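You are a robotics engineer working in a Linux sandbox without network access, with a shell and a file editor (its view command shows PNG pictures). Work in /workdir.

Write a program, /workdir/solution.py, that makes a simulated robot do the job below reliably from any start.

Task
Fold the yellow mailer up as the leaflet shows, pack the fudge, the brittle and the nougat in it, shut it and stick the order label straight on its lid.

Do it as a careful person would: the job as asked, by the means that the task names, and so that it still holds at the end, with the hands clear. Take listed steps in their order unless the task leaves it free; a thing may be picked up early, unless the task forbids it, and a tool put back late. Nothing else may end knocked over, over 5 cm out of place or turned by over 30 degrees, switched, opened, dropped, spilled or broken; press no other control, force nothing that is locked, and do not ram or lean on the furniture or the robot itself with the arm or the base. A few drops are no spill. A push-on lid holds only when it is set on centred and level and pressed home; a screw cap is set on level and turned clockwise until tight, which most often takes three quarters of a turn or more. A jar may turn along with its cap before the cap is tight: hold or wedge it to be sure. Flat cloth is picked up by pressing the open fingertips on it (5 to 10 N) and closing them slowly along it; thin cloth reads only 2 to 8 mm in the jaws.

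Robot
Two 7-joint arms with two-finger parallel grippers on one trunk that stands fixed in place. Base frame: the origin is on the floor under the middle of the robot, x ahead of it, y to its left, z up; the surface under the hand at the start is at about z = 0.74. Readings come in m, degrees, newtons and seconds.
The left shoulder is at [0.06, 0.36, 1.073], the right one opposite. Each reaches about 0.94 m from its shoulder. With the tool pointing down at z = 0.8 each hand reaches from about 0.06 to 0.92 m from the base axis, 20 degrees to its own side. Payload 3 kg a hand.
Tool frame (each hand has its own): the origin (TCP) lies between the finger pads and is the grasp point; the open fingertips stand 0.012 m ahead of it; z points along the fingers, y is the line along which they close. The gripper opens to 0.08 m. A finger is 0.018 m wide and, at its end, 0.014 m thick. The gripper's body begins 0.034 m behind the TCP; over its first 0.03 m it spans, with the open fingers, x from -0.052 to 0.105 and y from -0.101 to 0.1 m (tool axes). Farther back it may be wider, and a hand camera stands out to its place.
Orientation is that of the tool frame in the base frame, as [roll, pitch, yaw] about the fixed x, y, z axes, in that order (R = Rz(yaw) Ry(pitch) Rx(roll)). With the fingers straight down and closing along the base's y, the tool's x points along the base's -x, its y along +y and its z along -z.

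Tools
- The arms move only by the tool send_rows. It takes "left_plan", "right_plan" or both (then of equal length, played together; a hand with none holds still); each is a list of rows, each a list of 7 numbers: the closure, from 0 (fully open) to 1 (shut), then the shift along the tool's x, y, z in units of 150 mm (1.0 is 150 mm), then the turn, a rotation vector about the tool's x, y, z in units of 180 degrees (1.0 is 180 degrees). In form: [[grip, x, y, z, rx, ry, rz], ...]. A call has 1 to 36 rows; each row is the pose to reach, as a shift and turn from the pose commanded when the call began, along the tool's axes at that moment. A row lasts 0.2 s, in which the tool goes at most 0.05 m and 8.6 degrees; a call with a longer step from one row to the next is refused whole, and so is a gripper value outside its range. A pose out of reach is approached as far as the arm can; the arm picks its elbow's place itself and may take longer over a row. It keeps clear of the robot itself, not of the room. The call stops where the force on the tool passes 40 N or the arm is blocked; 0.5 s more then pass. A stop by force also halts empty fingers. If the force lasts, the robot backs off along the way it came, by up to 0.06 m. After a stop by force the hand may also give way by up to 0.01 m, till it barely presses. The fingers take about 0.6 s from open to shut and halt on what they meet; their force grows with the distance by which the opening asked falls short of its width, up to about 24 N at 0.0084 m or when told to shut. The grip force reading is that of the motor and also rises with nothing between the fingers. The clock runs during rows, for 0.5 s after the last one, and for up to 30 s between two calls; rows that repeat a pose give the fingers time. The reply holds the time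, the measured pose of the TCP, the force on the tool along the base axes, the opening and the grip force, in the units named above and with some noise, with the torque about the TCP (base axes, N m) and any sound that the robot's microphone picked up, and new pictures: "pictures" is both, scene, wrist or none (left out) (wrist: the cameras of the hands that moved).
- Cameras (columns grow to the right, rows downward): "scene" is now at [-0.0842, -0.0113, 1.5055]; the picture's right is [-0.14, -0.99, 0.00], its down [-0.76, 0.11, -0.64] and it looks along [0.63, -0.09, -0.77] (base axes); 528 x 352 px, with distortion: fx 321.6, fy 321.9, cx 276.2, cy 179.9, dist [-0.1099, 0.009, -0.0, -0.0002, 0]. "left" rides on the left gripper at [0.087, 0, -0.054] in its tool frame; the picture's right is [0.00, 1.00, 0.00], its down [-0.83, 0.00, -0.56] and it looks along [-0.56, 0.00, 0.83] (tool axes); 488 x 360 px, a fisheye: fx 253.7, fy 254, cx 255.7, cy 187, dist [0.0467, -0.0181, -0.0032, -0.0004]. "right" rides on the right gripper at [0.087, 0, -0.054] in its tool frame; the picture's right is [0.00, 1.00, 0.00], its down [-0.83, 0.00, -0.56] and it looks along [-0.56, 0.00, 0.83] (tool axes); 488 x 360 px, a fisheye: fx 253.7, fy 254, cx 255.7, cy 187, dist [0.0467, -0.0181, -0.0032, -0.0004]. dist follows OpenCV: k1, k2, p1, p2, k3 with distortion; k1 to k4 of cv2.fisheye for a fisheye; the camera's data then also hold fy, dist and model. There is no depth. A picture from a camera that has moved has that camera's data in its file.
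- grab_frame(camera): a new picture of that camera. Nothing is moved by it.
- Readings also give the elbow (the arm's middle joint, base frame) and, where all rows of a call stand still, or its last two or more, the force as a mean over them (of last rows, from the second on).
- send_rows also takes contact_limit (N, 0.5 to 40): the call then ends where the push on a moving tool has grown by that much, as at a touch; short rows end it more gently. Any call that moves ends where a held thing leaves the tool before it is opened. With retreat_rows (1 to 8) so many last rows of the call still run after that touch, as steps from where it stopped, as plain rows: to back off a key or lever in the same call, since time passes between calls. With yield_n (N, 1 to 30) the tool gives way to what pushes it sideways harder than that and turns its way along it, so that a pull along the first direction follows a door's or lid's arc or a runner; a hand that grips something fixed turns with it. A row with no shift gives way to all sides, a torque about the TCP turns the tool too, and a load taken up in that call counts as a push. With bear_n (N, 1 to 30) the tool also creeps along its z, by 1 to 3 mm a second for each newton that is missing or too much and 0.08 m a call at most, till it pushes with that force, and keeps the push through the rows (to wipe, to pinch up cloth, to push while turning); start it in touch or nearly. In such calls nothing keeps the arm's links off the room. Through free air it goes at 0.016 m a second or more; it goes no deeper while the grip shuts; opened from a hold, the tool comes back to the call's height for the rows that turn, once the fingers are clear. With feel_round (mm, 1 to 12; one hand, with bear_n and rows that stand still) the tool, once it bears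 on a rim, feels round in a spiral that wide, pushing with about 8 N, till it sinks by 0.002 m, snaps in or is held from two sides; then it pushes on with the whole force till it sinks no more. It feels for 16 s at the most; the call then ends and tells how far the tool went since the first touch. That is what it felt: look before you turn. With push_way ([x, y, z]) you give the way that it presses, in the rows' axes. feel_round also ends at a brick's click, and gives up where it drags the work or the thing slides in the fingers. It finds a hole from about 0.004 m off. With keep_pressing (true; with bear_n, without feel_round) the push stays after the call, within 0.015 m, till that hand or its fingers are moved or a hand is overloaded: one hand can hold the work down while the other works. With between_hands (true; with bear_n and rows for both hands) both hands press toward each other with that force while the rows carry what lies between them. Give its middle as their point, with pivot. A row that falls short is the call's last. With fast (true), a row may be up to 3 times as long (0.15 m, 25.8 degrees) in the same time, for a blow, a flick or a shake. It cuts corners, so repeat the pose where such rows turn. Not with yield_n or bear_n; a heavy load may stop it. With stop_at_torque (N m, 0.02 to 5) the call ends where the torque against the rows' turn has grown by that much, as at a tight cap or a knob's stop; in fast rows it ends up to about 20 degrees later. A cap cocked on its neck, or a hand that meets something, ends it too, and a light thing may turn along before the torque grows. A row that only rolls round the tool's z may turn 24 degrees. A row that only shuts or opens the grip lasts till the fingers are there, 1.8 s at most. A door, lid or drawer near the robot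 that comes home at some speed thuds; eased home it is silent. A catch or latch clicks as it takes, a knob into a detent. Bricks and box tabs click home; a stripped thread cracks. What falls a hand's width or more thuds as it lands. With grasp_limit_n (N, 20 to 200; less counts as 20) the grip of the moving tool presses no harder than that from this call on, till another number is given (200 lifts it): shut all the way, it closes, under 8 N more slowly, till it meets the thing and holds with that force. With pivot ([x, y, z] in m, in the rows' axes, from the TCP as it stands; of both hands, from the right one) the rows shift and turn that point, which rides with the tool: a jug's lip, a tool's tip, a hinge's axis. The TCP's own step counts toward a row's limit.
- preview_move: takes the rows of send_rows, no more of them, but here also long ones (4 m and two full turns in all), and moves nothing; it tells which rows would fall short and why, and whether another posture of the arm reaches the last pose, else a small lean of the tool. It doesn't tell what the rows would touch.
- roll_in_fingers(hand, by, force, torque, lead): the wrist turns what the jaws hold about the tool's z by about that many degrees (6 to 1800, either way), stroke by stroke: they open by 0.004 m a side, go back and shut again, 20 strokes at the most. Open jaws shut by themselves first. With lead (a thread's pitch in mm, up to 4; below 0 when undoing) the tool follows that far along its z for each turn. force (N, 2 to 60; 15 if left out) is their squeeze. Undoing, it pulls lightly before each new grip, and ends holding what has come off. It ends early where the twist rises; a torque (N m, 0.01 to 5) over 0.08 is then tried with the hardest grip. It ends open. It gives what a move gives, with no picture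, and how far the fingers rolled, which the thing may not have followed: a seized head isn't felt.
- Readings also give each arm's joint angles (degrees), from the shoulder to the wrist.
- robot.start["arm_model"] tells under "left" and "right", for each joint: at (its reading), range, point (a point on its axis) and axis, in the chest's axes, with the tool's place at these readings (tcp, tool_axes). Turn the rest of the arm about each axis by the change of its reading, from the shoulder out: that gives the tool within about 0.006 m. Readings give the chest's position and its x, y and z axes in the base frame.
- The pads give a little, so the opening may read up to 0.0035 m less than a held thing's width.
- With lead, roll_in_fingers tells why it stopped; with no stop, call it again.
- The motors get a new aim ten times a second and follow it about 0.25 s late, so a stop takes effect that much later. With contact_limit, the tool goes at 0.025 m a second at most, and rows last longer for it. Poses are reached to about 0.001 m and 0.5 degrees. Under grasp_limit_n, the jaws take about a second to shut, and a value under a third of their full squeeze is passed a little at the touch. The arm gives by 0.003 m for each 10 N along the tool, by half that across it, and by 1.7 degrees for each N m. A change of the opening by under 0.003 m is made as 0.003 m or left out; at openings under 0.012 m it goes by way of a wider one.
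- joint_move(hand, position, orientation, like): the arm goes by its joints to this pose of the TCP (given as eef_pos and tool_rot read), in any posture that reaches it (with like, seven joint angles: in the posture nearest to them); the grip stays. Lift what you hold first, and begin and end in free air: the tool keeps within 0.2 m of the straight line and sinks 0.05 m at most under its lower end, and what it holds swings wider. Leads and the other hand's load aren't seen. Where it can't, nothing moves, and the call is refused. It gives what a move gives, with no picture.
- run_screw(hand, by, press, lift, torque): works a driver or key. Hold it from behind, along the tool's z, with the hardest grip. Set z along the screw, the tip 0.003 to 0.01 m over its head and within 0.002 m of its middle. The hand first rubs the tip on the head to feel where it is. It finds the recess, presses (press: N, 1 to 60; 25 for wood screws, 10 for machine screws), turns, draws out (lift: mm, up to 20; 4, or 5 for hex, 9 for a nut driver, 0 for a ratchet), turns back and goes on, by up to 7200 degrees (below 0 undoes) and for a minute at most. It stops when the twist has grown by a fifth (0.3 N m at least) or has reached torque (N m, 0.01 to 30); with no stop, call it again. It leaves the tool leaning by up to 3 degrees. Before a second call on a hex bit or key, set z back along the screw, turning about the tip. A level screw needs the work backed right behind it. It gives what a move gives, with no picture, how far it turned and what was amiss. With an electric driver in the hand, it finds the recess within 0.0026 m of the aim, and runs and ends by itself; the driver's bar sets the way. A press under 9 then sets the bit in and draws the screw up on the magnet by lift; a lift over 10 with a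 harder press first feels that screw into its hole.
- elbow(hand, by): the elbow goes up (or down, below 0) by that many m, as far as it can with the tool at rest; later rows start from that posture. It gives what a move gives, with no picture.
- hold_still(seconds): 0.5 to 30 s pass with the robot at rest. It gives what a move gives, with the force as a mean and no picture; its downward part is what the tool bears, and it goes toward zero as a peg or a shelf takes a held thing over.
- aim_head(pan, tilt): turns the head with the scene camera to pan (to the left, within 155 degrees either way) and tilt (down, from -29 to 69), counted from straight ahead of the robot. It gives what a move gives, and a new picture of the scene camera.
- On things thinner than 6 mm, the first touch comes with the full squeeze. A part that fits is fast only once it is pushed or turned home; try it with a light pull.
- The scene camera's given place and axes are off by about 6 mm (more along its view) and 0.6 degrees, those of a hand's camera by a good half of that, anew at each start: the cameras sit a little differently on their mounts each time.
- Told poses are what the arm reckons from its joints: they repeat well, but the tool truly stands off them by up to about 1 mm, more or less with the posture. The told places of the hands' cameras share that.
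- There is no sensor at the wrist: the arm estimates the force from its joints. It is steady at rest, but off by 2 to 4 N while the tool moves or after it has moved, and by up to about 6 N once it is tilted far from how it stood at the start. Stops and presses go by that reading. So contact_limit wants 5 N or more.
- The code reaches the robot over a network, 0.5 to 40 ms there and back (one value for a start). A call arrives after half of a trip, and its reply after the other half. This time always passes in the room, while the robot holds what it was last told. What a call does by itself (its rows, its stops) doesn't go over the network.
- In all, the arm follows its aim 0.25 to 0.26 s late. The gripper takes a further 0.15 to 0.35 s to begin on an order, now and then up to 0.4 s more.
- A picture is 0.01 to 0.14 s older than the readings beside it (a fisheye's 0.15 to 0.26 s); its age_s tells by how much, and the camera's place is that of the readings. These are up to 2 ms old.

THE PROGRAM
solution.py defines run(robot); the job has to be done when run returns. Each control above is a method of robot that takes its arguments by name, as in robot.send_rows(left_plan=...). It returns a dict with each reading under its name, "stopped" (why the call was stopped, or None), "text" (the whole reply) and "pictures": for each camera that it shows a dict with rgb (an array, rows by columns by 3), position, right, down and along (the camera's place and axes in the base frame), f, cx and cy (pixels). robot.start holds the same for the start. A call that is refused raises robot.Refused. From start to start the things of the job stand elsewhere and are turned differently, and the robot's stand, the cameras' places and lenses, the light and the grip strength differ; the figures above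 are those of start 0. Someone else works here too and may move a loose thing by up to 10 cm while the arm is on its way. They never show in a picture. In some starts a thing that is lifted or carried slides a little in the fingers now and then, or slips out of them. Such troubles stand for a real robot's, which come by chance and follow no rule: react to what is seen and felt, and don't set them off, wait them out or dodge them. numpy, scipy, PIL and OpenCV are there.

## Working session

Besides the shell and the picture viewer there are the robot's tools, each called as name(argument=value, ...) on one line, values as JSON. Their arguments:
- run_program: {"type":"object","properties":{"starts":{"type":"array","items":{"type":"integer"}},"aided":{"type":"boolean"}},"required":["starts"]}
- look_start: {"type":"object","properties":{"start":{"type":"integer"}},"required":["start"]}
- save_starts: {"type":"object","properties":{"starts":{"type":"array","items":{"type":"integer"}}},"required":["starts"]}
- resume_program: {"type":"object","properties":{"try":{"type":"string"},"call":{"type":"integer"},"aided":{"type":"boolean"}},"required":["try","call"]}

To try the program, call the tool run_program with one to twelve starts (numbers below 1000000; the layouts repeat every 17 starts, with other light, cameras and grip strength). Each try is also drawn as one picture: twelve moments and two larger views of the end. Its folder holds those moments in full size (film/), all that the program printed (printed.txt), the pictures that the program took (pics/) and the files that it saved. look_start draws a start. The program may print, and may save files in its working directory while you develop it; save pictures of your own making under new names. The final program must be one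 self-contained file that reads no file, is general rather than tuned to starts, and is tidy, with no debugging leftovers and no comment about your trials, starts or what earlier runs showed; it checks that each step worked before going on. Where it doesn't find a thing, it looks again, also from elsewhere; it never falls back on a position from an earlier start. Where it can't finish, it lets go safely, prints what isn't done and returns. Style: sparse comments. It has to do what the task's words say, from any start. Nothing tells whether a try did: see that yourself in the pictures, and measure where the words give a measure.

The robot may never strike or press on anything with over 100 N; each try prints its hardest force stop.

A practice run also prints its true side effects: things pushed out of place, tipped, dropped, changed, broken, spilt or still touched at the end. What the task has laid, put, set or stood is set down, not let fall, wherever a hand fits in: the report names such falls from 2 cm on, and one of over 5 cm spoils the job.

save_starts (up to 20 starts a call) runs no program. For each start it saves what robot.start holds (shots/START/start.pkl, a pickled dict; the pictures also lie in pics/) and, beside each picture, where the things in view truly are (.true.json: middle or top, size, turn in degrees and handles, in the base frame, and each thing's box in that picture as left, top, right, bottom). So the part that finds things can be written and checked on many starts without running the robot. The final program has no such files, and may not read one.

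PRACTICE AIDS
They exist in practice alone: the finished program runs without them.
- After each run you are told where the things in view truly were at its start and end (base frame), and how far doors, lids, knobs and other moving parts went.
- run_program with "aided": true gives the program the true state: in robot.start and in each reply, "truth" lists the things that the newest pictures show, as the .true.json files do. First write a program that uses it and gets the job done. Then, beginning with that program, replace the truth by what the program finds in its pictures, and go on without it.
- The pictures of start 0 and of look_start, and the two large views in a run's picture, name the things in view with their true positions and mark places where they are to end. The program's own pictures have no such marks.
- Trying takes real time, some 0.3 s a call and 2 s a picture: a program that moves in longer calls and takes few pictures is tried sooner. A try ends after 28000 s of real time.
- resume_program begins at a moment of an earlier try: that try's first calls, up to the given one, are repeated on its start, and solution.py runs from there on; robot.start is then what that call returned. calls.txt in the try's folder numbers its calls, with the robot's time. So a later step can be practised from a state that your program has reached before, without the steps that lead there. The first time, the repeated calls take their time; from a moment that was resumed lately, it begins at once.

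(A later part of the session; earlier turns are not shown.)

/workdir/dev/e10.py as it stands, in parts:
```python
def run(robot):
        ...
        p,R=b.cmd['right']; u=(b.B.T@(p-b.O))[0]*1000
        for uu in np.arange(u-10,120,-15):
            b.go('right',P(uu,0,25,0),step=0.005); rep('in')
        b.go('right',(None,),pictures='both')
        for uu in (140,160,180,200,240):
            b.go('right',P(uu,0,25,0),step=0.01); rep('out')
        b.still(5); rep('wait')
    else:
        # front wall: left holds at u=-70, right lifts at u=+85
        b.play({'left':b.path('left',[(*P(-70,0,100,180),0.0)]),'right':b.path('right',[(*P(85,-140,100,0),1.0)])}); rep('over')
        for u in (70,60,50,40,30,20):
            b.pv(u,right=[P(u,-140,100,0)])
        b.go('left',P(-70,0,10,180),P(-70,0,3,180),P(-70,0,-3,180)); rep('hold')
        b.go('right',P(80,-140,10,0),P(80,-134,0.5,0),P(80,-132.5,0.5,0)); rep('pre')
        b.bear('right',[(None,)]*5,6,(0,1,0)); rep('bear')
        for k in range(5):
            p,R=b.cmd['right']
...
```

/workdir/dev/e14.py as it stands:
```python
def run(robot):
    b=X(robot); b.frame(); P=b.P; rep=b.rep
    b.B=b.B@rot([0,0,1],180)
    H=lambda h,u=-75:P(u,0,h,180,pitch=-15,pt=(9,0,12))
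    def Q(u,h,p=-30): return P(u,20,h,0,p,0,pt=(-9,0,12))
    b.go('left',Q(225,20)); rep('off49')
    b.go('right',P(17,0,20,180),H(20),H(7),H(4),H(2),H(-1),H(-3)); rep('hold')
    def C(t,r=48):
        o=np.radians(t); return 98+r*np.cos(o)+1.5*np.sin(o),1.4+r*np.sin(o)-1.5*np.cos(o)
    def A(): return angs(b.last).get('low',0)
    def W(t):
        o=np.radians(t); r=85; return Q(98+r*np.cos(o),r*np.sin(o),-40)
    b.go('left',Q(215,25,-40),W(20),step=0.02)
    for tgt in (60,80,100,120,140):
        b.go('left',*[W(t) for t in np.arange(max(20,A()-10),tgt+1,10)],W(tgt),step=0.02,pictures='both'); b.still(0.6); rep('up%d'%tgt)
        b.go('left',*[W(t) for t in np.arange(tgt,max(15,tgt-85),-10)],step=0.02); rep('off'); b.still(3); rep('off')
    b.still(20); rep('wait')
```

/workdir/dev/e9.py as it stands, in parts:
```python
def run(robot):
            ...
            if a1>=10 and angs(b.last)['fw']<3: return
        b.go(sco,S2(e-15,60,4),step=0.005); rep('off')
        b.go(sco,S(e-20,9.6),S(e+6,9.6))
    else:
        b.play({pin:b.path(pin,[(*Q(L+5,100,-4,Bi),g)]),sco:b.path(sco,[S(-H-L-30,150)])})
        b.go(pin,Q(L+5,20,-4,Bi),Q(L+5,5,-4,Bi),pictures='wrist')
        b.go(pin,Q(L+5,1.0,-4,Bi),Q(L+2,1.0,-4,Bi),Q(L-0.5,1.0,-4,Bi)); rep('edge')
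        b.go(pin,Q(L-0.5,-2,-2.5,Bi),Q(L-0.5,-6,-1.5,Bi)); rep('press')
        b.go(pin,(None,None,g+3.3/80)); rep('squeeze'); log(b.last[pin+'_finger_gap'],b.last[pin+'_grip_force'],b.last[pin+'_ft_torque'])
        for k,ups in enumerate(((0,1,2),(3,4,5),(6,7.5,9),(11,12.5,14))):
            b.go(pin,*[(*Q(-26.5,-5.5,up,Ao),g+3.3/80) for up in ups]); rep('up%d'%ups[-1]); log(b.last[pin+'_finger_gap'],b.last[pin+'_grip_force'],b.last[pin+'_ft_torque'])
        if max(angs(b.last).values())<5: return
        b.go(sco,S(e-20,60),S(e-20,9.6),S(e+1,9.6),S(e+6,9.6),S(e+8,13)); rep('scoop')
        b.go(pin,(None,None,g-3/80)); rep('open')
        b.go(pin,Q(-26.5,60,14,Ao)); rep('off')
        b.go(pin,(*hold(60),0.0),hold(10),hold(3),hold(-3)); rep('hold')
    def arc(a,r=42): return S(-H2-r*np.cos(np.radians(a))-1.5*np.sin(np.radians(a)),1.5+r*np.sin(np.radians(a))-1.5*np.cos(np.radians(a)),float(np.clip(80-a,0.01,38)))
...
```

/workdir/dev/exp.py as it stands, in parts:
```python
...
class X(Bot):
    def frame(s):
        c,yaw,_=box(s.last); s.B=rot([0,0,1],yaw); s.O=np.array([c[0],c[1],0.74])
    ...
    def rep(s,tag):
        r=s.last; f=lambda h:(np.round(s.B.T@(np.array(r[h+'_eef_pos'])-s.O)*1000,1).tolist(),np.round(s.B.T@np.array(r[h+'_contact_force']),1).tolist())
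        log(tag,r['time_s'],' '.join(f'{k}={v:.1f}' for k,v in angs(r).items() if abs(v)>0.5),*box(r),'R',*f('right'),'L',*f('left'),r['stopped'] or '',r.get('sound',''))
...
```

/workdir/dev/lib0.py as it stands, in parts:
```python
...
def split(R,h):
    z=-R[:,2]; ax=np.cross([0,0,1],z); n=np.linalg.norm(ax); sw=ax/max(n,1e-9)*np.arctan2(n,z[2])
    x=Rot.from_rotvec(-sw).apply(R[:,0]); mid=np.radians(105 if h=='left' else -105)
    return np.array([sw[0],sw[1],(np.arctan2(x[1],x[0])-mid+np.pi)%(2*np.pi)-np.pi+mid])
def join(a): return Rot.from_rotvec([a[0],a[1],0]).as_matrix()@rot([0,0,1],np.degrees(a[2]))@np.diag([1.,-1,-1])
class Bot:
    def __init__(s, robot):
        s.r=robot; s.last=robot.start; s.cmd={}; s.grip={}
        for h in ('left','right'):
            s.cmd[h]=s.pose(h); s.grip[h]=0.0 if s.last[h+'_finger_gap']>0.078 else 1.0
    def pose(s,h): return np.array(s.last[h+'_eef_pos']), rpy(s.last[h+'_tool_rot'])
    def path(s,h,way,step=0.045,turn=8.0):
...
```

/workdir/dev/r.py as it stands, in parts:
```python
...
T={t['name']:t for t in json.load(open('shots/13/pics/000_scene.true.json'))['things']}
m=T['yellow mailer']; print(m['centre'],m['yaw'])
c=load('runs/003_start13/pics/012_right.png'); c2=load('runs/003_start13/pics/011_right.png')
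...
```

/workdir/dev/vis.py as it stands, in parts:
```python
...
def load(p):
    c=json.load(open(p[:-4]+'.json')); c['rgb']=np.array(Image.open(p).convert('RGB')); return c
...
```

```bash
cd /workdir; cat > dev/sim.py <<'EOF'
"""Rough local stand-in for the robot and the mailer (development only)."""
import numpy as np, mujoco, pickle, cv2, copy
from scipy.spatial.transform import Rotation as Rot
from PIL import Image
S0=pickle.load(open('/workdir/shots/0/start.pkl','rb')); AM=S0['arm_model']
T=1.4
def V(a): return ' '.join(f'{x/1000:.5f}' for x in np.ravel(a))
def fk(h,q):
    a=AM[h]; R=np.eye(3); t=np.array([0,0,1.073]); P=[]; A=[]
    for i in range(7):
        p=np.array(a['point'][i]); ax=np.array(a['axis'][i]); ax=ax/np.linalg.norm(ax)
        P.append(R@p+t); A.append(R@ax)
        r=cv2.Rodrigues(ax*np.radians(q[i]-a['at'][i]))[0]; t=t+R@(p-r@p); R=R@r
    return R@np.array(a['tcp'])+t,R@np.array(a['tool_axes']).T,np.array(P),np.array(A)
def ik(h,q,p,R,n=2):
    lim=np.array(AM[h]['range'])
    for _ in range(n):
        p0,R0,P,A=fk(h,q); e=np.r_[p-p0,0.3*cv2.Rodrigues(R@R0.T)[0].ravel()]
        J=np.vstack([np.cross(A,p0-P).T,0.3*A.T]); Ji=J.T@np.linalg.inv(J@J.T+1e-5*np.eye(6))
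        z=np.zeros(7); z[2]=-0.01*np.radians(q[2]); z+=0.1*np.radians(np.maximum(0,lim[:,0]+15-q)-np.maximum(0,q-lim[:,1]+15))
        q=np.clip(q+np.clip(np.degrees(Ji@e+z-Ji@(J@z)),-8,8),lim[:,0],lim[:,1])
    return q,np.linalg.norm(e)
def caps(h,q):
    p,R,P,A=fk(h,q); z=R[:,2]; w=P[5]; f=-A[4]*np.sign(A[4]@(P[3]-w))*-1
    f=(P[3]-w); f=A[4]*np.sign(A[4]@f); s=A[5]*(1 if h=='left' else 1)*SIDE
    return [(P[0],P[2],65),(P[3]-A[3]*.05,P[3]+A[3]*.05,62),(w+f*.33,w+f*.21,58),(w+f*.2+s*.07,w+s*.085,32),(w-s*.01,w+s*.06,50),(w,p-z*.207,50),(p-z*.21,p-z*.135,47)]
SIDE=1
def prism(name,pts): return f'<mesh name="{name}" vertex="{V([[x,y,z] for x,y in pts for z in (-T,T)])}"/>'
EAR=[(95,61),(145,61),(149,65),(149,99),(124,114),(95,115.5)]
WING=[(87,120),(100,123),(112,132),(125,150),(135,168),(135,207),(87,224)]
FLAP=[(-81,232.7),(81,232.7),(81,266),(75,279),(62,285.5),(-62,285.5),(-75,279),(-81,266)]
def rect(u0,u1,v0,v1): return [(u0,v0),(u1,v0),(u1,v1),(u0,v1)]
def mir(P,su,sv): return [(su*u,sv*v) for u,v in P]
def panels():
    D={'floor':(None,None,None,rect(-98.3,98.3,-58.9,58.9),0),
       'front wall':('floor',(0,-58.9),(-1,0),rect(-94.9,94.9,-117.3,-58.9),190),
       'back wall':('floor',(0,58.9),(1,0),rect(-94.9,94.9,58.9,118.4),190),
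       'lid':('back wall',(0,118.4),(1,0),rect(-87,87,118.4,232.7),174),
       'tuck flap':('lid',(0,232.7),(1,0),FLAP,162)}
    for n,s in (('left',-1),('right',1)):
        ax=(0,-s)
        D[n+' front ear']=('front wall',(s*94.9,-89),ax,mir(EAR,s,-1),55)
        D[n+' back ear']=('back wall',(s*94.9,89),ax,mir(EAR,s,1),55)
        D[n+' lid wing']=('lid',(s*87,174),ax,mir(WING,s,1),104)
        D[n+' outer wall']=('floor',(s*98.3,0),ax,mir(rect(98.3,157.4,-60,60),s,1),120)
        D[n+' wall top']=(n+' outer wall',(s*157.4,0),ax,mir(rect(157.4,164.1,-56,56),s,1),112)
        D[n+' inner wall']=(n+' wall top',(s*164.1,0),ax,mir([(164.1,-56),(220.5,-53),(220.5,53),(164.1,56)],s,1),112)
    return D
D=panels()
def hand_xml(h,ct,ca):
    g=f'contype="{ct}" conaffinity="{ca}"'; x=''
    for s,n in ((1,'a'),(-1,'b')):
        x+=f'''<body name="{h}{n}" gravcomp="1"><joint name="{h}{n}" type="slide" axis="0 {s} 0" range="0 0.04" damping="60" armature="0.1"/>
        <geom name="{h}.tip{n}" type="box" size="{V([8.75,7.25,9.25])}" pos="{V([0,s*7.25,2.75])}" {g} rgba=".15 .15 .15 1" mass=".02"/>
        <geom name="{h}.diag{n}" type="box" size="{V([8.75,3.5,11.75])}" pos="{V([0,s*15.9,-14.15])}" euler="{s*30} 0 0" {g} mass=".01"/>
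        <geom name="{h}.mount{n}" type="box" size="{V([11,7.5,10])}" pos="{V([0,s*18.5,-31.5])}" {g} mass=".01"/></body>'''
    return f'''<body name="{h}" gravcomp="1"><inertial pos="0 0 0" mass="2" diaginertia=".02 .02 .02"/>
    {''.join(f'<joint name="{h}{i}" type="slide" axis="{a}" stiffness="{k}" damping="150"/>' for i,(a,k) in enumerate((("1 0 0",6000),("0 1 0",6000),("0 0 1",3300))))}
    <joint name="{h}r" type="ball" stiffness="34" damping="1.0"/>
    <geom name="{h}.body" type="mesh" mesh="body" {g}/><geom name="{h}.box" type="box" size="{V([16,18,27])}" pos="{V([-36,0,-72])}" {g} rgba=".2 .2 .2 1"/>
    <geom name="{h}.cam" type="box" size="{V([19,21,20])}" pos="{V([86,0,-55])}" {g} rgba=".2 .2 .2 1"/><geom name="{h}.bracket" type="box" size="{V([25,10,10])}" pos="{V([50,0,-80])}" {g} rgba=".2 .2 .2 1"/>{x}</body>'''
def build(centre,yaw,edge,sweets,feeder):
    def body(n):
        par,piv,ax,P,L=D[n]
        j='<freejoint name="floor"/>' if par is None else f'<joint name="{n}" pos="{V([*piv,0])}" axis="{ax[0]} {ax[1]} 0" range="-25 {92 if "top" in n or "inner" in n else 141}" damping="{L*2e-5}" armature="2e-5" frictionloss="{L*1.2e-5}" solreflimit=".004 1" solimplimit=".99 .999 .001"/>'
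        at=f'pos="{centre[0]} {centre[1]} {0.74+T/1000}" euler="0 0 {yaw}"' if par is None else ''
        return f'<body name="{n}" {at}>{j}<geom name="{n}" type="mesh" mesh="{n}" density="170" rgba=".9 .7 .1 1" contype="1" conaffinity="15"/>'+''.join(body(k) for k in D if D[k][0]==n)+'</body>'
    hull=[[sx*x,sy*y,z] for x,y,z in ((15,100,-34),(26,100,-50),(31,97,-75),(31,90,-100)) for sx in(1,-1) for sy in (1,-1)]
    arms=''.join(f'<body name="{h}c{i}" mocap="true"><geom name="{h}.arm{i}" type="capsule" size="{c[2]/1000} {np.linalg.norm(c[0]-c[1])/2}" contype="0" conaffinity="1" rgba=".85 .85 .9 1" group="{1 if i>2 else 2}"/></body>' for h in('left','right') for i,c in enumerate(caps(h,AM[h]['at'])))
    sw=''.join(f'<body name="{n}" pos="{p[0]} {p[1]} .7486" euler="0 0 {p[2]}"><freejoint/><geom name="{n}" type="box" size="{V([L/2,20,8.5])}" mass=".04" rgba="{c} 1" contype="1" conaffinity="15"/></body>' for (n,L,c),p in zip((('fudge',74,'.6 .1 .1'),('brittle',70,'.9 .4 .1'),('nougat',66,'.1 .5 .2')),sweets))
    ex=''.join(f'<exclude body1="{s} outer wall" body2="{s} inner wall"/><exclude body1="floor" body2="{s} inner wall"/><exclude body1="floor" body2="{s} wall top"/>' for s in('left','right'))
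    eq=''.join(f'<joint joint1="{s} wall top" joint2="{s} inner wall" solref=".004 1" solimp=".99 .999 .001"/><joint joint1="{s}a" joint2="{s}b" solref=".004 1" solimp=".99 .999 .001"/>' for s in('left','right'))
    ac=''.join(f'<position name="{h}{n}" joint="{h}{n}" kp="5700" forcerange="-24 24"/>' for h in('left','right') for n in 'ab')
    return f'''<mujoco><option timestep=".001" integrator="implicitfast" cone="elliptic" impratio="30"><flag multiccd="enable"/></option>
    <default><geom solref=".003 1" solimp=".995 .9995 .001" friction=".6" rgba=".8 .8 .8 1"/></default>
    <asset>{''.join(prism(n,D[n][3]) for n in D)}<mesh name="body" vertex="{V(hull)}"/></asset>
    <worldbody><geom name="table" type="box" size=".38 .7 .02" pos="{edge+.38} 0 .72" rgba=".3 .45 .65 1" contype="8" conaffinity="7"/>
    <geom name="feeder" type="box" size=".06 .059 .0375" pos="{feeder[0]} {feeder[1]} .7775" euler="0 0 {feeder[2]}" rgba=".1 .1 .1 1" contype="8" conaffinity="7"/>
    {body('floor')}{sw}{hand_xml('left',2,13)}{hand_xml('right',4,11)}{arms}</worldbody><contact>{ex}</contact><equality>{eq}</equality><actuator>{ac}</actuator></mujoco>'''
class Refused(Exception): pass
class Mock:
    Refused=Refused
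    def __init__(s,centre=(0.55,0.1),yaw=180,edge=0.33,sweets=((.45,.55,90),(.55,.55,90),(.65,.55,90)),feeder=(0.6,-0.45,-90),angles={},verbose=True):
        s.m=m=mujoco.MjModel.from_xml_string(build(centre,yaw,edge,sweets,feeder)); s.d=mujoco.MjData(m); s.verbose=verbose
        s.J=[n for n in D if n!='floor']; s.jid=np.array([m.joint(n).id for n in s.J]); s.adr=m.jnt_qposadr[s.jid]
        s.k0=np.array([D[n][4] for n in s.J])*2.8e-3; s.mx=np.zeros(len(s.J)); s.rest=s.mx.copy(); s.lock={}
        for n,(a,mx) in angles.items():
            i=s.J.index(n); s.d.qpos[s.adr[i]]=np.radians(a); s.mx[i]=mx; s.rest[i]=max(0,.62*(mx-12))
        s.q={h:np.array(AM[h]['at'],float) for h in('left','right')}; s.cmd={}; s.g={h:0. for h in s.q}; s.gn=dict(s.g); s.shots=[]
        for h in s.q:
            p,R=fk(h,s.q[h])[:2]; s.cmd[h]=(p,Rot.from_matrix(R).as_matrix()); s.aim(h,*s.cmd[h]); a=m.joint(h+'0').qposadr[0]
            s.d.qpos[a:a+7]=m.qpos_spring[a:a+7]; s.d.qpos[a+7:a+9]=.04
        s.touch={}; s.gap=(9,''); s.ikerr=0; s.run(.3); s.start=s.reply()
    def aim(s,h,p,R,arm=True):
        a=s.m.joint(h+'0').qposadr[0]; s.m.qpos_spring[a:a+3]=p; s.m.qpos_spring[a+3:a+7]=Rot.from_matrix(R).as_quat()[[3,0,1,2]]
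        if arm:
            s.q[h],e=ik(h,s.q[h],p,R); s.ikerr=max(getattr(s,'ikerr',0),e)
            for i,(a,b,r) in enumerate(caps(h,s.q[h])):
                k=s.m.body(f'{h}c{i}').mocapid[0]; s.d.mocap_pos[k]=(a+b)/2; mujoco.mju_quatZ2Vec(s.d.mocap_quat[k],a-b)
    def tick(s):
        m,d=s.m,s.d; th=np.degrees(d.qpos[s.adr]); s.mx=np.maximum(s.mx,th); tg=.65*(th-12)
        s.rest=np.maximum(np.maximum(s.rest,.8*tg),s.rest+(tg-s.rest)*.01/1.8)
        m.jnt_stiffness[s.jid]=s.k0*np.clip(1-(s.mx-20)/75,.22,1); m.qpos_spring[s.adr]=np.radians(s.rest)
        for n in('left','right'):
            I=[s.J.index(n+k) for k in(' outer wall',' wall top',' inner wall')]
            if np.all(np.abs(th[I]-90)<4): s.lock[n]=1
            if n in s.lock: m.jnt_stiffness[s.jid[I]]=8; m.qpos_spring[s.adr[I]]=np.pi/2; m.dof_damping[m.jnt_dofadr[s.jid[I]]]=.05
            s.gn[n]+=np.clip(s.g[n]-s.gn[n],-.017,.017)
            for f in 'ab': d.actuator(n+f).ctrl=.04*(1-s.gn[n])-(.005 if s.gn[n]>.999 else 0)
        mujoco.mj_step(m,d,10)
    def look(s):
        m,d=s.m,s.d; f=np.zeros(6); F={h:np.zeros(3) for h in s.q}
        for i in range(d.ncon):
            a,b=m.geom(d.contact.geom1[i]).name,m.geom(d.contact.geom2[i]).name
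            if '.' in a or '.' in b:
                mujoco.mj_contactForce(m,d,i,f); w=d.contact.frame[i].reshape(3,3).T@f[:3]
                for n,sg in((a,-1),(b,1)):
                    if '.' in n and 'arm' not in n: F[n.split('.')[0]]+=sg*w
                if '.' not in a: a,b=b,a
                k=a[0].upper()+a[a.index('.'):]+'>'+b; s.touch[k]=max(s.touch.get(k,0),f[0])
        s.F=F; return max(np.linalg.norm(x) for x in F.values())
    def clearance(s):
        for a in('body','box','cam','arm2','arm3','arm4','arm5','arm6'):
            for b in('body','box','cam','arm2','arm3','arm4','arm5','arm6'):
                x=mujoco.mj_geomDistance(s.m,s.d,s.m.geom('left.'+a).id,s.m.geom('right.'+b).id,.06,None)
                if x<s.gap[0]: s.gap=(x,a+'/'+b)
    def run(s,t):
        for _ in range(int(t*100)): s.tick()
        s.look()
    def pose(s,h): return s.d.body(h).xpos.copy(),s.d.body(h).xmat.reshape(3,3).copy()
    def reply(s,stopped=None):
        r={'stopped':stopped,'text':'','time_s':round(s.d.time,1),'pictures':{}}
        for h in s.q:
            p,R=s.pose(h); gap=s.d.joint(h+'a').qpos[0]*2
            r.update({h+'_eef_pos':p.tolist(),h+'_tool_rot':Rot.from_matrix(R).as_euler('xyz',degrees=True).tolist(),h+'_contact_force':s.F[h].tolist(),h+'_finger_gap':round(gap,4),h+'_grip_force':abs(s.d.actuator(h+'a').force[0]),h+'_joint angles':np.round(s.q[h]).tolist()})
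        def th(n,name):
            b=s.d.body(n); R=b.xmat.reshape(3,3)
            return {'name':name,'centre':np.round(b.xpos,4).tolist(),'yaw':round(np.degrees(np.arctan2(R[1,0],R[0,0])),1),'tilt':round(np.degrees(np.arccos(min(1,R[2,2]))))}
        r['truth']=[th('floor','yellow mailer')]+[th(n,n) for n in('fudge','brittle','nougat')]+[{'name':'yellow mailer '+n,'now':round(np.degrees(s.d.qpos[a]),1)} for n,a in zip(s.J,s.adr)]
        return r
    def notes(s):
        t=' '.join(f'{k}:{v:.1f}' for k,v in s.touch.items() if '.tip' not in k or 'table' in k or 'feeder' in k or v>8)
        if s.gap[0]<.03: t+=f' GAP {s.gap[0]*1000:.0f} {s.gap[1]}'
        if s.ikerr>.004: t+=f' IK {s.ikerr*1000:.0f}'
        s.touch={}; s.gap=(9,''); s.ikerr=0; return t
    def send_rows(s,left_plan=None,right_plan=None,fast=False,**kw):
        P={}
        for h,rows in(('left',left_plan),('right',right_plan)):
            if rows:
                p,R=s.cmd[h]; P[h]=[(p,R,s.g[h])]+[(p+R@np.array(r[1:4])*.15,R@Rot.from_rotvec(np.array(r[4:])*np.pi).as_matrix(),r[0]) for r in rows]
        n=len(next(iter(P.values())))-1; stopped=None
        for i in range(n):
            dr={h:cv2.Rodrigues(P[h][i][1].T@P[h][i+1][1])[0] for h in P}
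            for h in P:
                if np.linalg.norm(P[h][i][0]-P[h][i+1][0])>.0501*(3 if fast else 1) or np.linalg.norm(dr[h])>.1505*(3 if fast else 1) and np.linalg.norm(dr[h][:2])>1e-3: raise Refused('long row')
            for k in range(1,21):
                for h in P:
                    s.g[h]=P[h][i][2] if k<20 else P[h][i+1][2]
                    s.cmd[h]=(P[h][i][0]+(P[h][i+1][0]-P[h][i][0])*k/20,P[h][i][1]@cv2.Rodrigues(dr[h]*k/20)[0]); s.aim(h,*s.cmd[h],arm=k%4==0)
                s.tick()
                if k%4==0 and s.look()>40: stopped='force'; break
            s.clearance()
            if stopped: break
        if stopped:
            for h in s.q: s.cmd[h]=s.pose(h); s.aim(h,*s.cmd[h])
        s.run(.5); return s.reply(stopped)
    def hold_still(s,seconds): s.run(seconds); return s.reply()
    def preview_move(s,**k): return {'text':'every row is in reach'}
    def shot(s,tag='',az=-60,el=25,dist=.75,at=(0,0,.05),size=(400,300),arms=False):
        m,d=s.m,s.d; R=d.body('floor').xmat.reshape(3,3); a=np.arctan2(R[1,0],R[0,0]); c=d.body('floor').xpos+Rot.from_euler('z',a).apply(at); a+=np.radians(az); e=np.radians(el)
        f=-np.array([np.cos(a)*np.cos(e),np.sin(a)*np.cos(e),np.sin(e)]); r=np.cross(f,[0,0,1]); r/=np.linalg.norm(r); dn=np.cross(f,r); W,H=size
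        x,y=np.meshgrid((np.arange(W)-W/2)/W*.6,(np.arange(H)-H/2)/W*.6); v=(f+x[...,None]*r+y[...,None]*dn).reshape(-1,3); v/=np.linalg.norm(v,axis=1)[:,None]
        gid=np.zeros(W*H,np.int32); ds=np.zeros(W*H); nr=np.zeros(W*H*3)
        mujoco.mj_multiRay(m,d,c-f*dist,v.ravel(),np.array([1,1,arms,0,0,0],np.uint8),1,-1,gid,ds,nr,W*H,5.)
        nr=nr.reshape(-1,3); L=-f*.6+dn*-.6+r*.5; sh=.55+.45*np.abs(nr@L/np.linalg.norm(L)); im=np.where(gid[:,None]>=0,m.geom_rgba[gid,:3]*sh[:,None],1).reshape(H,W,3); g=gid.reshape(H,W)
        im[1:][g[1:]!=g[:-1]]*=.45; im[:,1:][g[:,1:]!=g[:,:-1]]*=.45
        im=(im*255).astype(np.uint8).copy(); cv2.putText(im,tag,(4,14),0,.5,(200,0,0),1); s.shots.append(im)
    def sheet(s,path='/workdir/v/a.png',cols=4):
        I=s.shots+[s.shots[0]*0]*(-len(s.shots)%cols); Image.fromarray(np.vstack([np.hstack(I[i:i+cols]) for i in range(0,len(I),cols)])).save(path)
EOF
cat > dev/t0.py <<'EOF'
import sys,time; sys.path.insert(0,'/workdir/dev')
from sim import *
r=Mock(); t=time.time(); r.run(1); print(time.time()-t); t=time.time()
r.shot('a',az=0,dist=1.8,at=(0,0,.3),arms=True); print(time.time()-t); r.shot('b',az=90,dist=.8,el=50); r.sheet(cols=2)
for h,q,e in (('left',[29.0,41.2,14.9,111.9,-20.0,29.3,-18.0],[0.4907,-0.0655,0.7552]),('right',[11.3,25.4,2.7,137.7,-4.1,17.1,-86.4],[0.5326,-0.2373,0.773])):
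    p,R,_,_=fk(h,q); print(p,e); qq=np.array(AM[h]['at']); p0,R0=fk(h,qq)[:2]
    print(ik(h,qq,p,R,100))
EOF
python dev/t0.py
```

```text
0.18364286422729492
0.06957244873046875
[ 0.49037823 -0.06568199  0.75480234] [0.4907, -0.0655, 0.7552]
(array([ 26.90755751,  41.63203753,  16.93770786, 111.72313419,
       -22.68191424,  29.7852929 , -16.26413306]), np.float64(9.813704670770283e-08))
[ 0.5321864  -0.23664495  0.77261675] [0.5326, -0.2373, 0.773]
(array([-10.53183363,  27.74883757,  20.77054137, 136.35779089,
       -29.16590149,  19.94177056, -68.33289008]), np.float64(6.70068703271808e-08))
```

View /workdir/v/a.png

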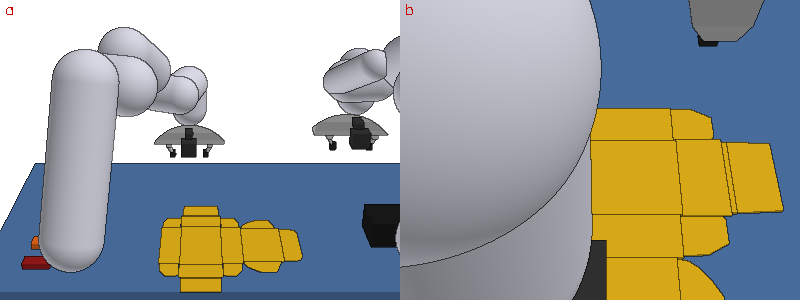

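```bash
cd /workdir; ls; ls dev runs v | head -120; wc -l dev/*.py
```

```text
dev
pics
runs
shots
solution.py
start0
v
dev:
e1.py
e10.py
e11.py
e12.py
e13.py
e14.py
e15.py
e16.py
e2.py
e3.py
e4.py
e5.py
e6.py
e7.py
e8.py
e9.py
exp.py
lib0.py
r.py
sim.py
t0.py
top.py
vis.py

runs:
002_start4
003_start13
004_start1
005_start1
006_start1
007_start1
007_start14
008_start1
008_start14
008_start6
009_start14
009_start3
009_start6
010_start1
010_start8
011_start14
012_start14
012_start2
012_start6
013_start14
013_start6
014_start14
014_start6
015_start6
016_start7
017_start16
018_start16
019_start16
020_start14
020_start6

v:
a.png
all.png
b.png
left.png
right.png
scene.png
   13 dev/e1.py
   43 dev/e10.py
   29 dev/e11.py
   34 dev/e12.py
   33 dev/e13.py
   17 dev/e14.py
   13 dev/e15.py
   17 dev/e16.py
   21 dev/e2.py
   38 dev/e3.py
   25 dev/e4.py
   38 dev/e5.py
   27 dev/e6.py
   52 dev/e7.py
   46 dev/e8.py
   65 dev/e9.py
   32 dev/exp.py
   56 dev/lib0.py
    9 dev/r.py
  179 dev/sim.py
    7 dev/t0.py
   12 dev/top.py
   26 dev/vis.py
  832 total
```

```bash
cd /workdir; cat dev/lib0.py dev/exp.py
```

```text
import numpy as np, cv2, json, pickle
from scipy.spatial.transform import Rotation as Rot

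def rpy(a): return Rot.from_euler('xyz', a, degrees=True).as_matrix()
def rot(axis, deg): 
    a=np.array(axis,float); return Rot.from_rotvec(a/np.linalg.norm(a)*np.radians(deg)).as_matrix()
DOWN=np.diag([-1.,1,-1])
def split(R,h):
    z=-R[:,2]; ax=np.cross([0,0,1],z); n=np.linalg.norm(ax); sw=ax/max(n,1e-9)*np.arctan2(n,z[2])
    x=Rot.from_rotvec(-sw).apply(R[:,0]); mid=np.radians(105 if h=='left' else -105)
    return np.array([sw[0],sw[1],(np.arctan2(x[1],x[0])-mid+np.pi)%(2*np.pi)-np.pi+mid])
def join(a): return Rot.from_rotvec([a[0],a[1],0]).as_matrix()@rot([0,0,1],np.degrees(a[2]))@np.diag([1.,-1,-1])
class Bot:
    def __init__(s, robot):
        s.r=robot; s.last=robot.start; s.cmd={}; s.grip={}
        for h in ('left','right'):
            s.cmd[h]=s.pose(h); s.grip[h]=0.0 if s.last[h+'_finger_gap']>0.078 else 1.0
    def pose(s,h): return np.array(s.last[h+'_eef_pos']), rpy(s.last[h+'_tool_rot'])
    def path(s,h,way,step=0.045,turn=8.0):
        p0,R0=s.cmd[h]; g0=s.grip[h]; out=[]
        for w in way:
            p1=np.array(w[0],float) if w[0] is not None else p0; R1=w[1] if len(w)>1 and w[1] is not None else R0
            g1=w[2] if len(w)>2 else g0
            a0,a1=split(R0,h),split(R1,h)
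            n=max(1,int(np.ceil(max(np.linalg.norm(p1-p0)/step,1.1*np.degrees(np.linalg.norm(a1-a0))/turn))))
            for i in range(1,n+1): out.append((p0+(p1-p0)*i/n,join(a0+(a1-a0)*i/n),g1))
            p0,R0,g0=p1,R1,g1
        return out
    def play(s,paths,**kw):
        n=max(len(p) for p in paths.values())
        paths={h:p+[p[-1]]*(n-len(p)) for h,p in paths.items()}
        pics=kw.pop('pictures',None)
        N=20 if max(np.linalg.norm(split(P[-1][1],h)-split(s.cmd[h][1],h)) for h,P in paths.items())>2.8 else 36
        for i in range(0,n,N):
            a={}
            for h,P in paths.items():
                p0,R0=s.cmd[h]
                a[h+'_plan']=[[float(g)]+list(map(float,R0.T@(p-p0)/0.15))+list(map(float,Rot.from_matrix(R0.T@R).as_rotvec()/np.pi)) for p,R,g in P[i:i+N]]
            if pics and i+N>=n: a['pictures']=pics
            s.last=s.r.send_rows(**a,**kw)
            for h,P in paths.items():
                e=P[i:i+N][-1]; s.grip[h]=e[2]
                s.cmd[h]=s.pose(h) if s.last['stopped'] else (e[0],e[1])
            if s.last['stopped']:
                for h in s.cmd: s.cmd[h]=s.pose(h)
            for l in s.last['text'].split('\n'):
                if not l.split(':')[0].replace('left_','').replace('right_','') in ('time_s','eef_pos','tool_rot','contact_force','ft_torque','finger_gap','grip_force','joint angles','elbow','chest position','chest axes','head pan, tilt','stops so far') and 'joints allow' not in l and not l.startswith('stopped'):
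                    log('   NOTE',l[:300])
                    if 'short' in l:
                        for h in paths: s.cmd[h]=s.pose(h)
            if s.last['stopped']: break
        return s.last
    def go(s,h,*way,step=0.045,turn=8.0,**kw): return s.play({h:s.path(h,way,step,turn)},**kw)
    def show(s,tag=''):
        L=s.last
        print(tag,'t',L['time_s'],*[f"| {h[0]} {L[h+'_eef_pos']} {L[h+'_tool_rot']} F{L[h+'_contact_force']} gap {L[h+'_finger_gap']}" for h in ('left','right')])
LOG=[]
def log(*a):
    LOG.append(' '.join(str(x) for x in a)); open('log.txt','w').write('\n'.join(LOG)+'\n')
def short(n): return ''.join(w[0] for w in n[14:].split())
def angs(r):
    return {short(t['name']):t['now'] for t in r['truth'] if 'now' in t}
def box(r):
    t=[t for t in r['truth'] if t['name']=='yellow mailer'][0]; return t['centre'],t['yaw'],t['tilt']
class X(Bot):
    def frame(s):
        c,yaw,_=box(s.last); s.B=rot([0,0,1],yaw); s.O=np.array([c[0],c[1],0.74])
    def P(s,u,v,h,az,pitch=0,roll=0,pt=(0,0,12)):
        R=s.B@rot([0,0,1],az)@np.diag([1.,-1,-1])@rot([0,1,0],pitch)@rot([1,0,0],roll)
        return s.O+s.B@np.array([u,v,h])/1000-R@np.array(pt)/1000,R
    def rep(s,tag):
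        r=s.last; f=lambda h:(np.round(s.B.T@(np.array(r[h+'_eef_pos'])-s.O)*1000,1).tolist(),np.round(s.B.T@np.array(r[h+'_contact_force']),1).tolist())
        log(tag,r['time_s'],' '.join(f'{k}={v:.1f}' for k,v in angs(r).items() if abs(v)>0.5),*box(r),'R',*f('right'),'L',*f('left'),r['stopped'] or '',r.get('sound',''))
    def press(s,h,n):
        R=s.cmd[h][1]
        s.go(h,(None,),(None,),(None,),(None,),(None,),(None,),bear_n=n,keep_pressing=True,push_way=list(map(float,R.T@[0,0,-1])))
        s.cmd[h]=s.pose(h)
    def still(s,t=0.5): s.last=s.r.hold_still(seconds=t)
    def pv(s,tag='',**T):
        a={}
        for h,W in T.items():
            p0,R0=s.cmd[h]
            a[h+'_plan']=[[float(s.grip[h])]+list(map(float,R0.T@(p-p0)/0.15))+list(map(float,Rot.from_matrix(R0.T@R).as_rotvec()/np.pi)) for p,R in W]
        r=s.r.preview_move(**a)
        log('PV',tag,r['text'].replace('\n',' | ')[:700]); return r
    def bear(s,h,way,n,d,**kw):
        R=s.cmd[h][1]
        s.go(h,*way,bear_n=n,push_way=list(map(float,R.T@s.B@np.array(d,float))),**kw); s.cmd[h]=s.pose(h)
```

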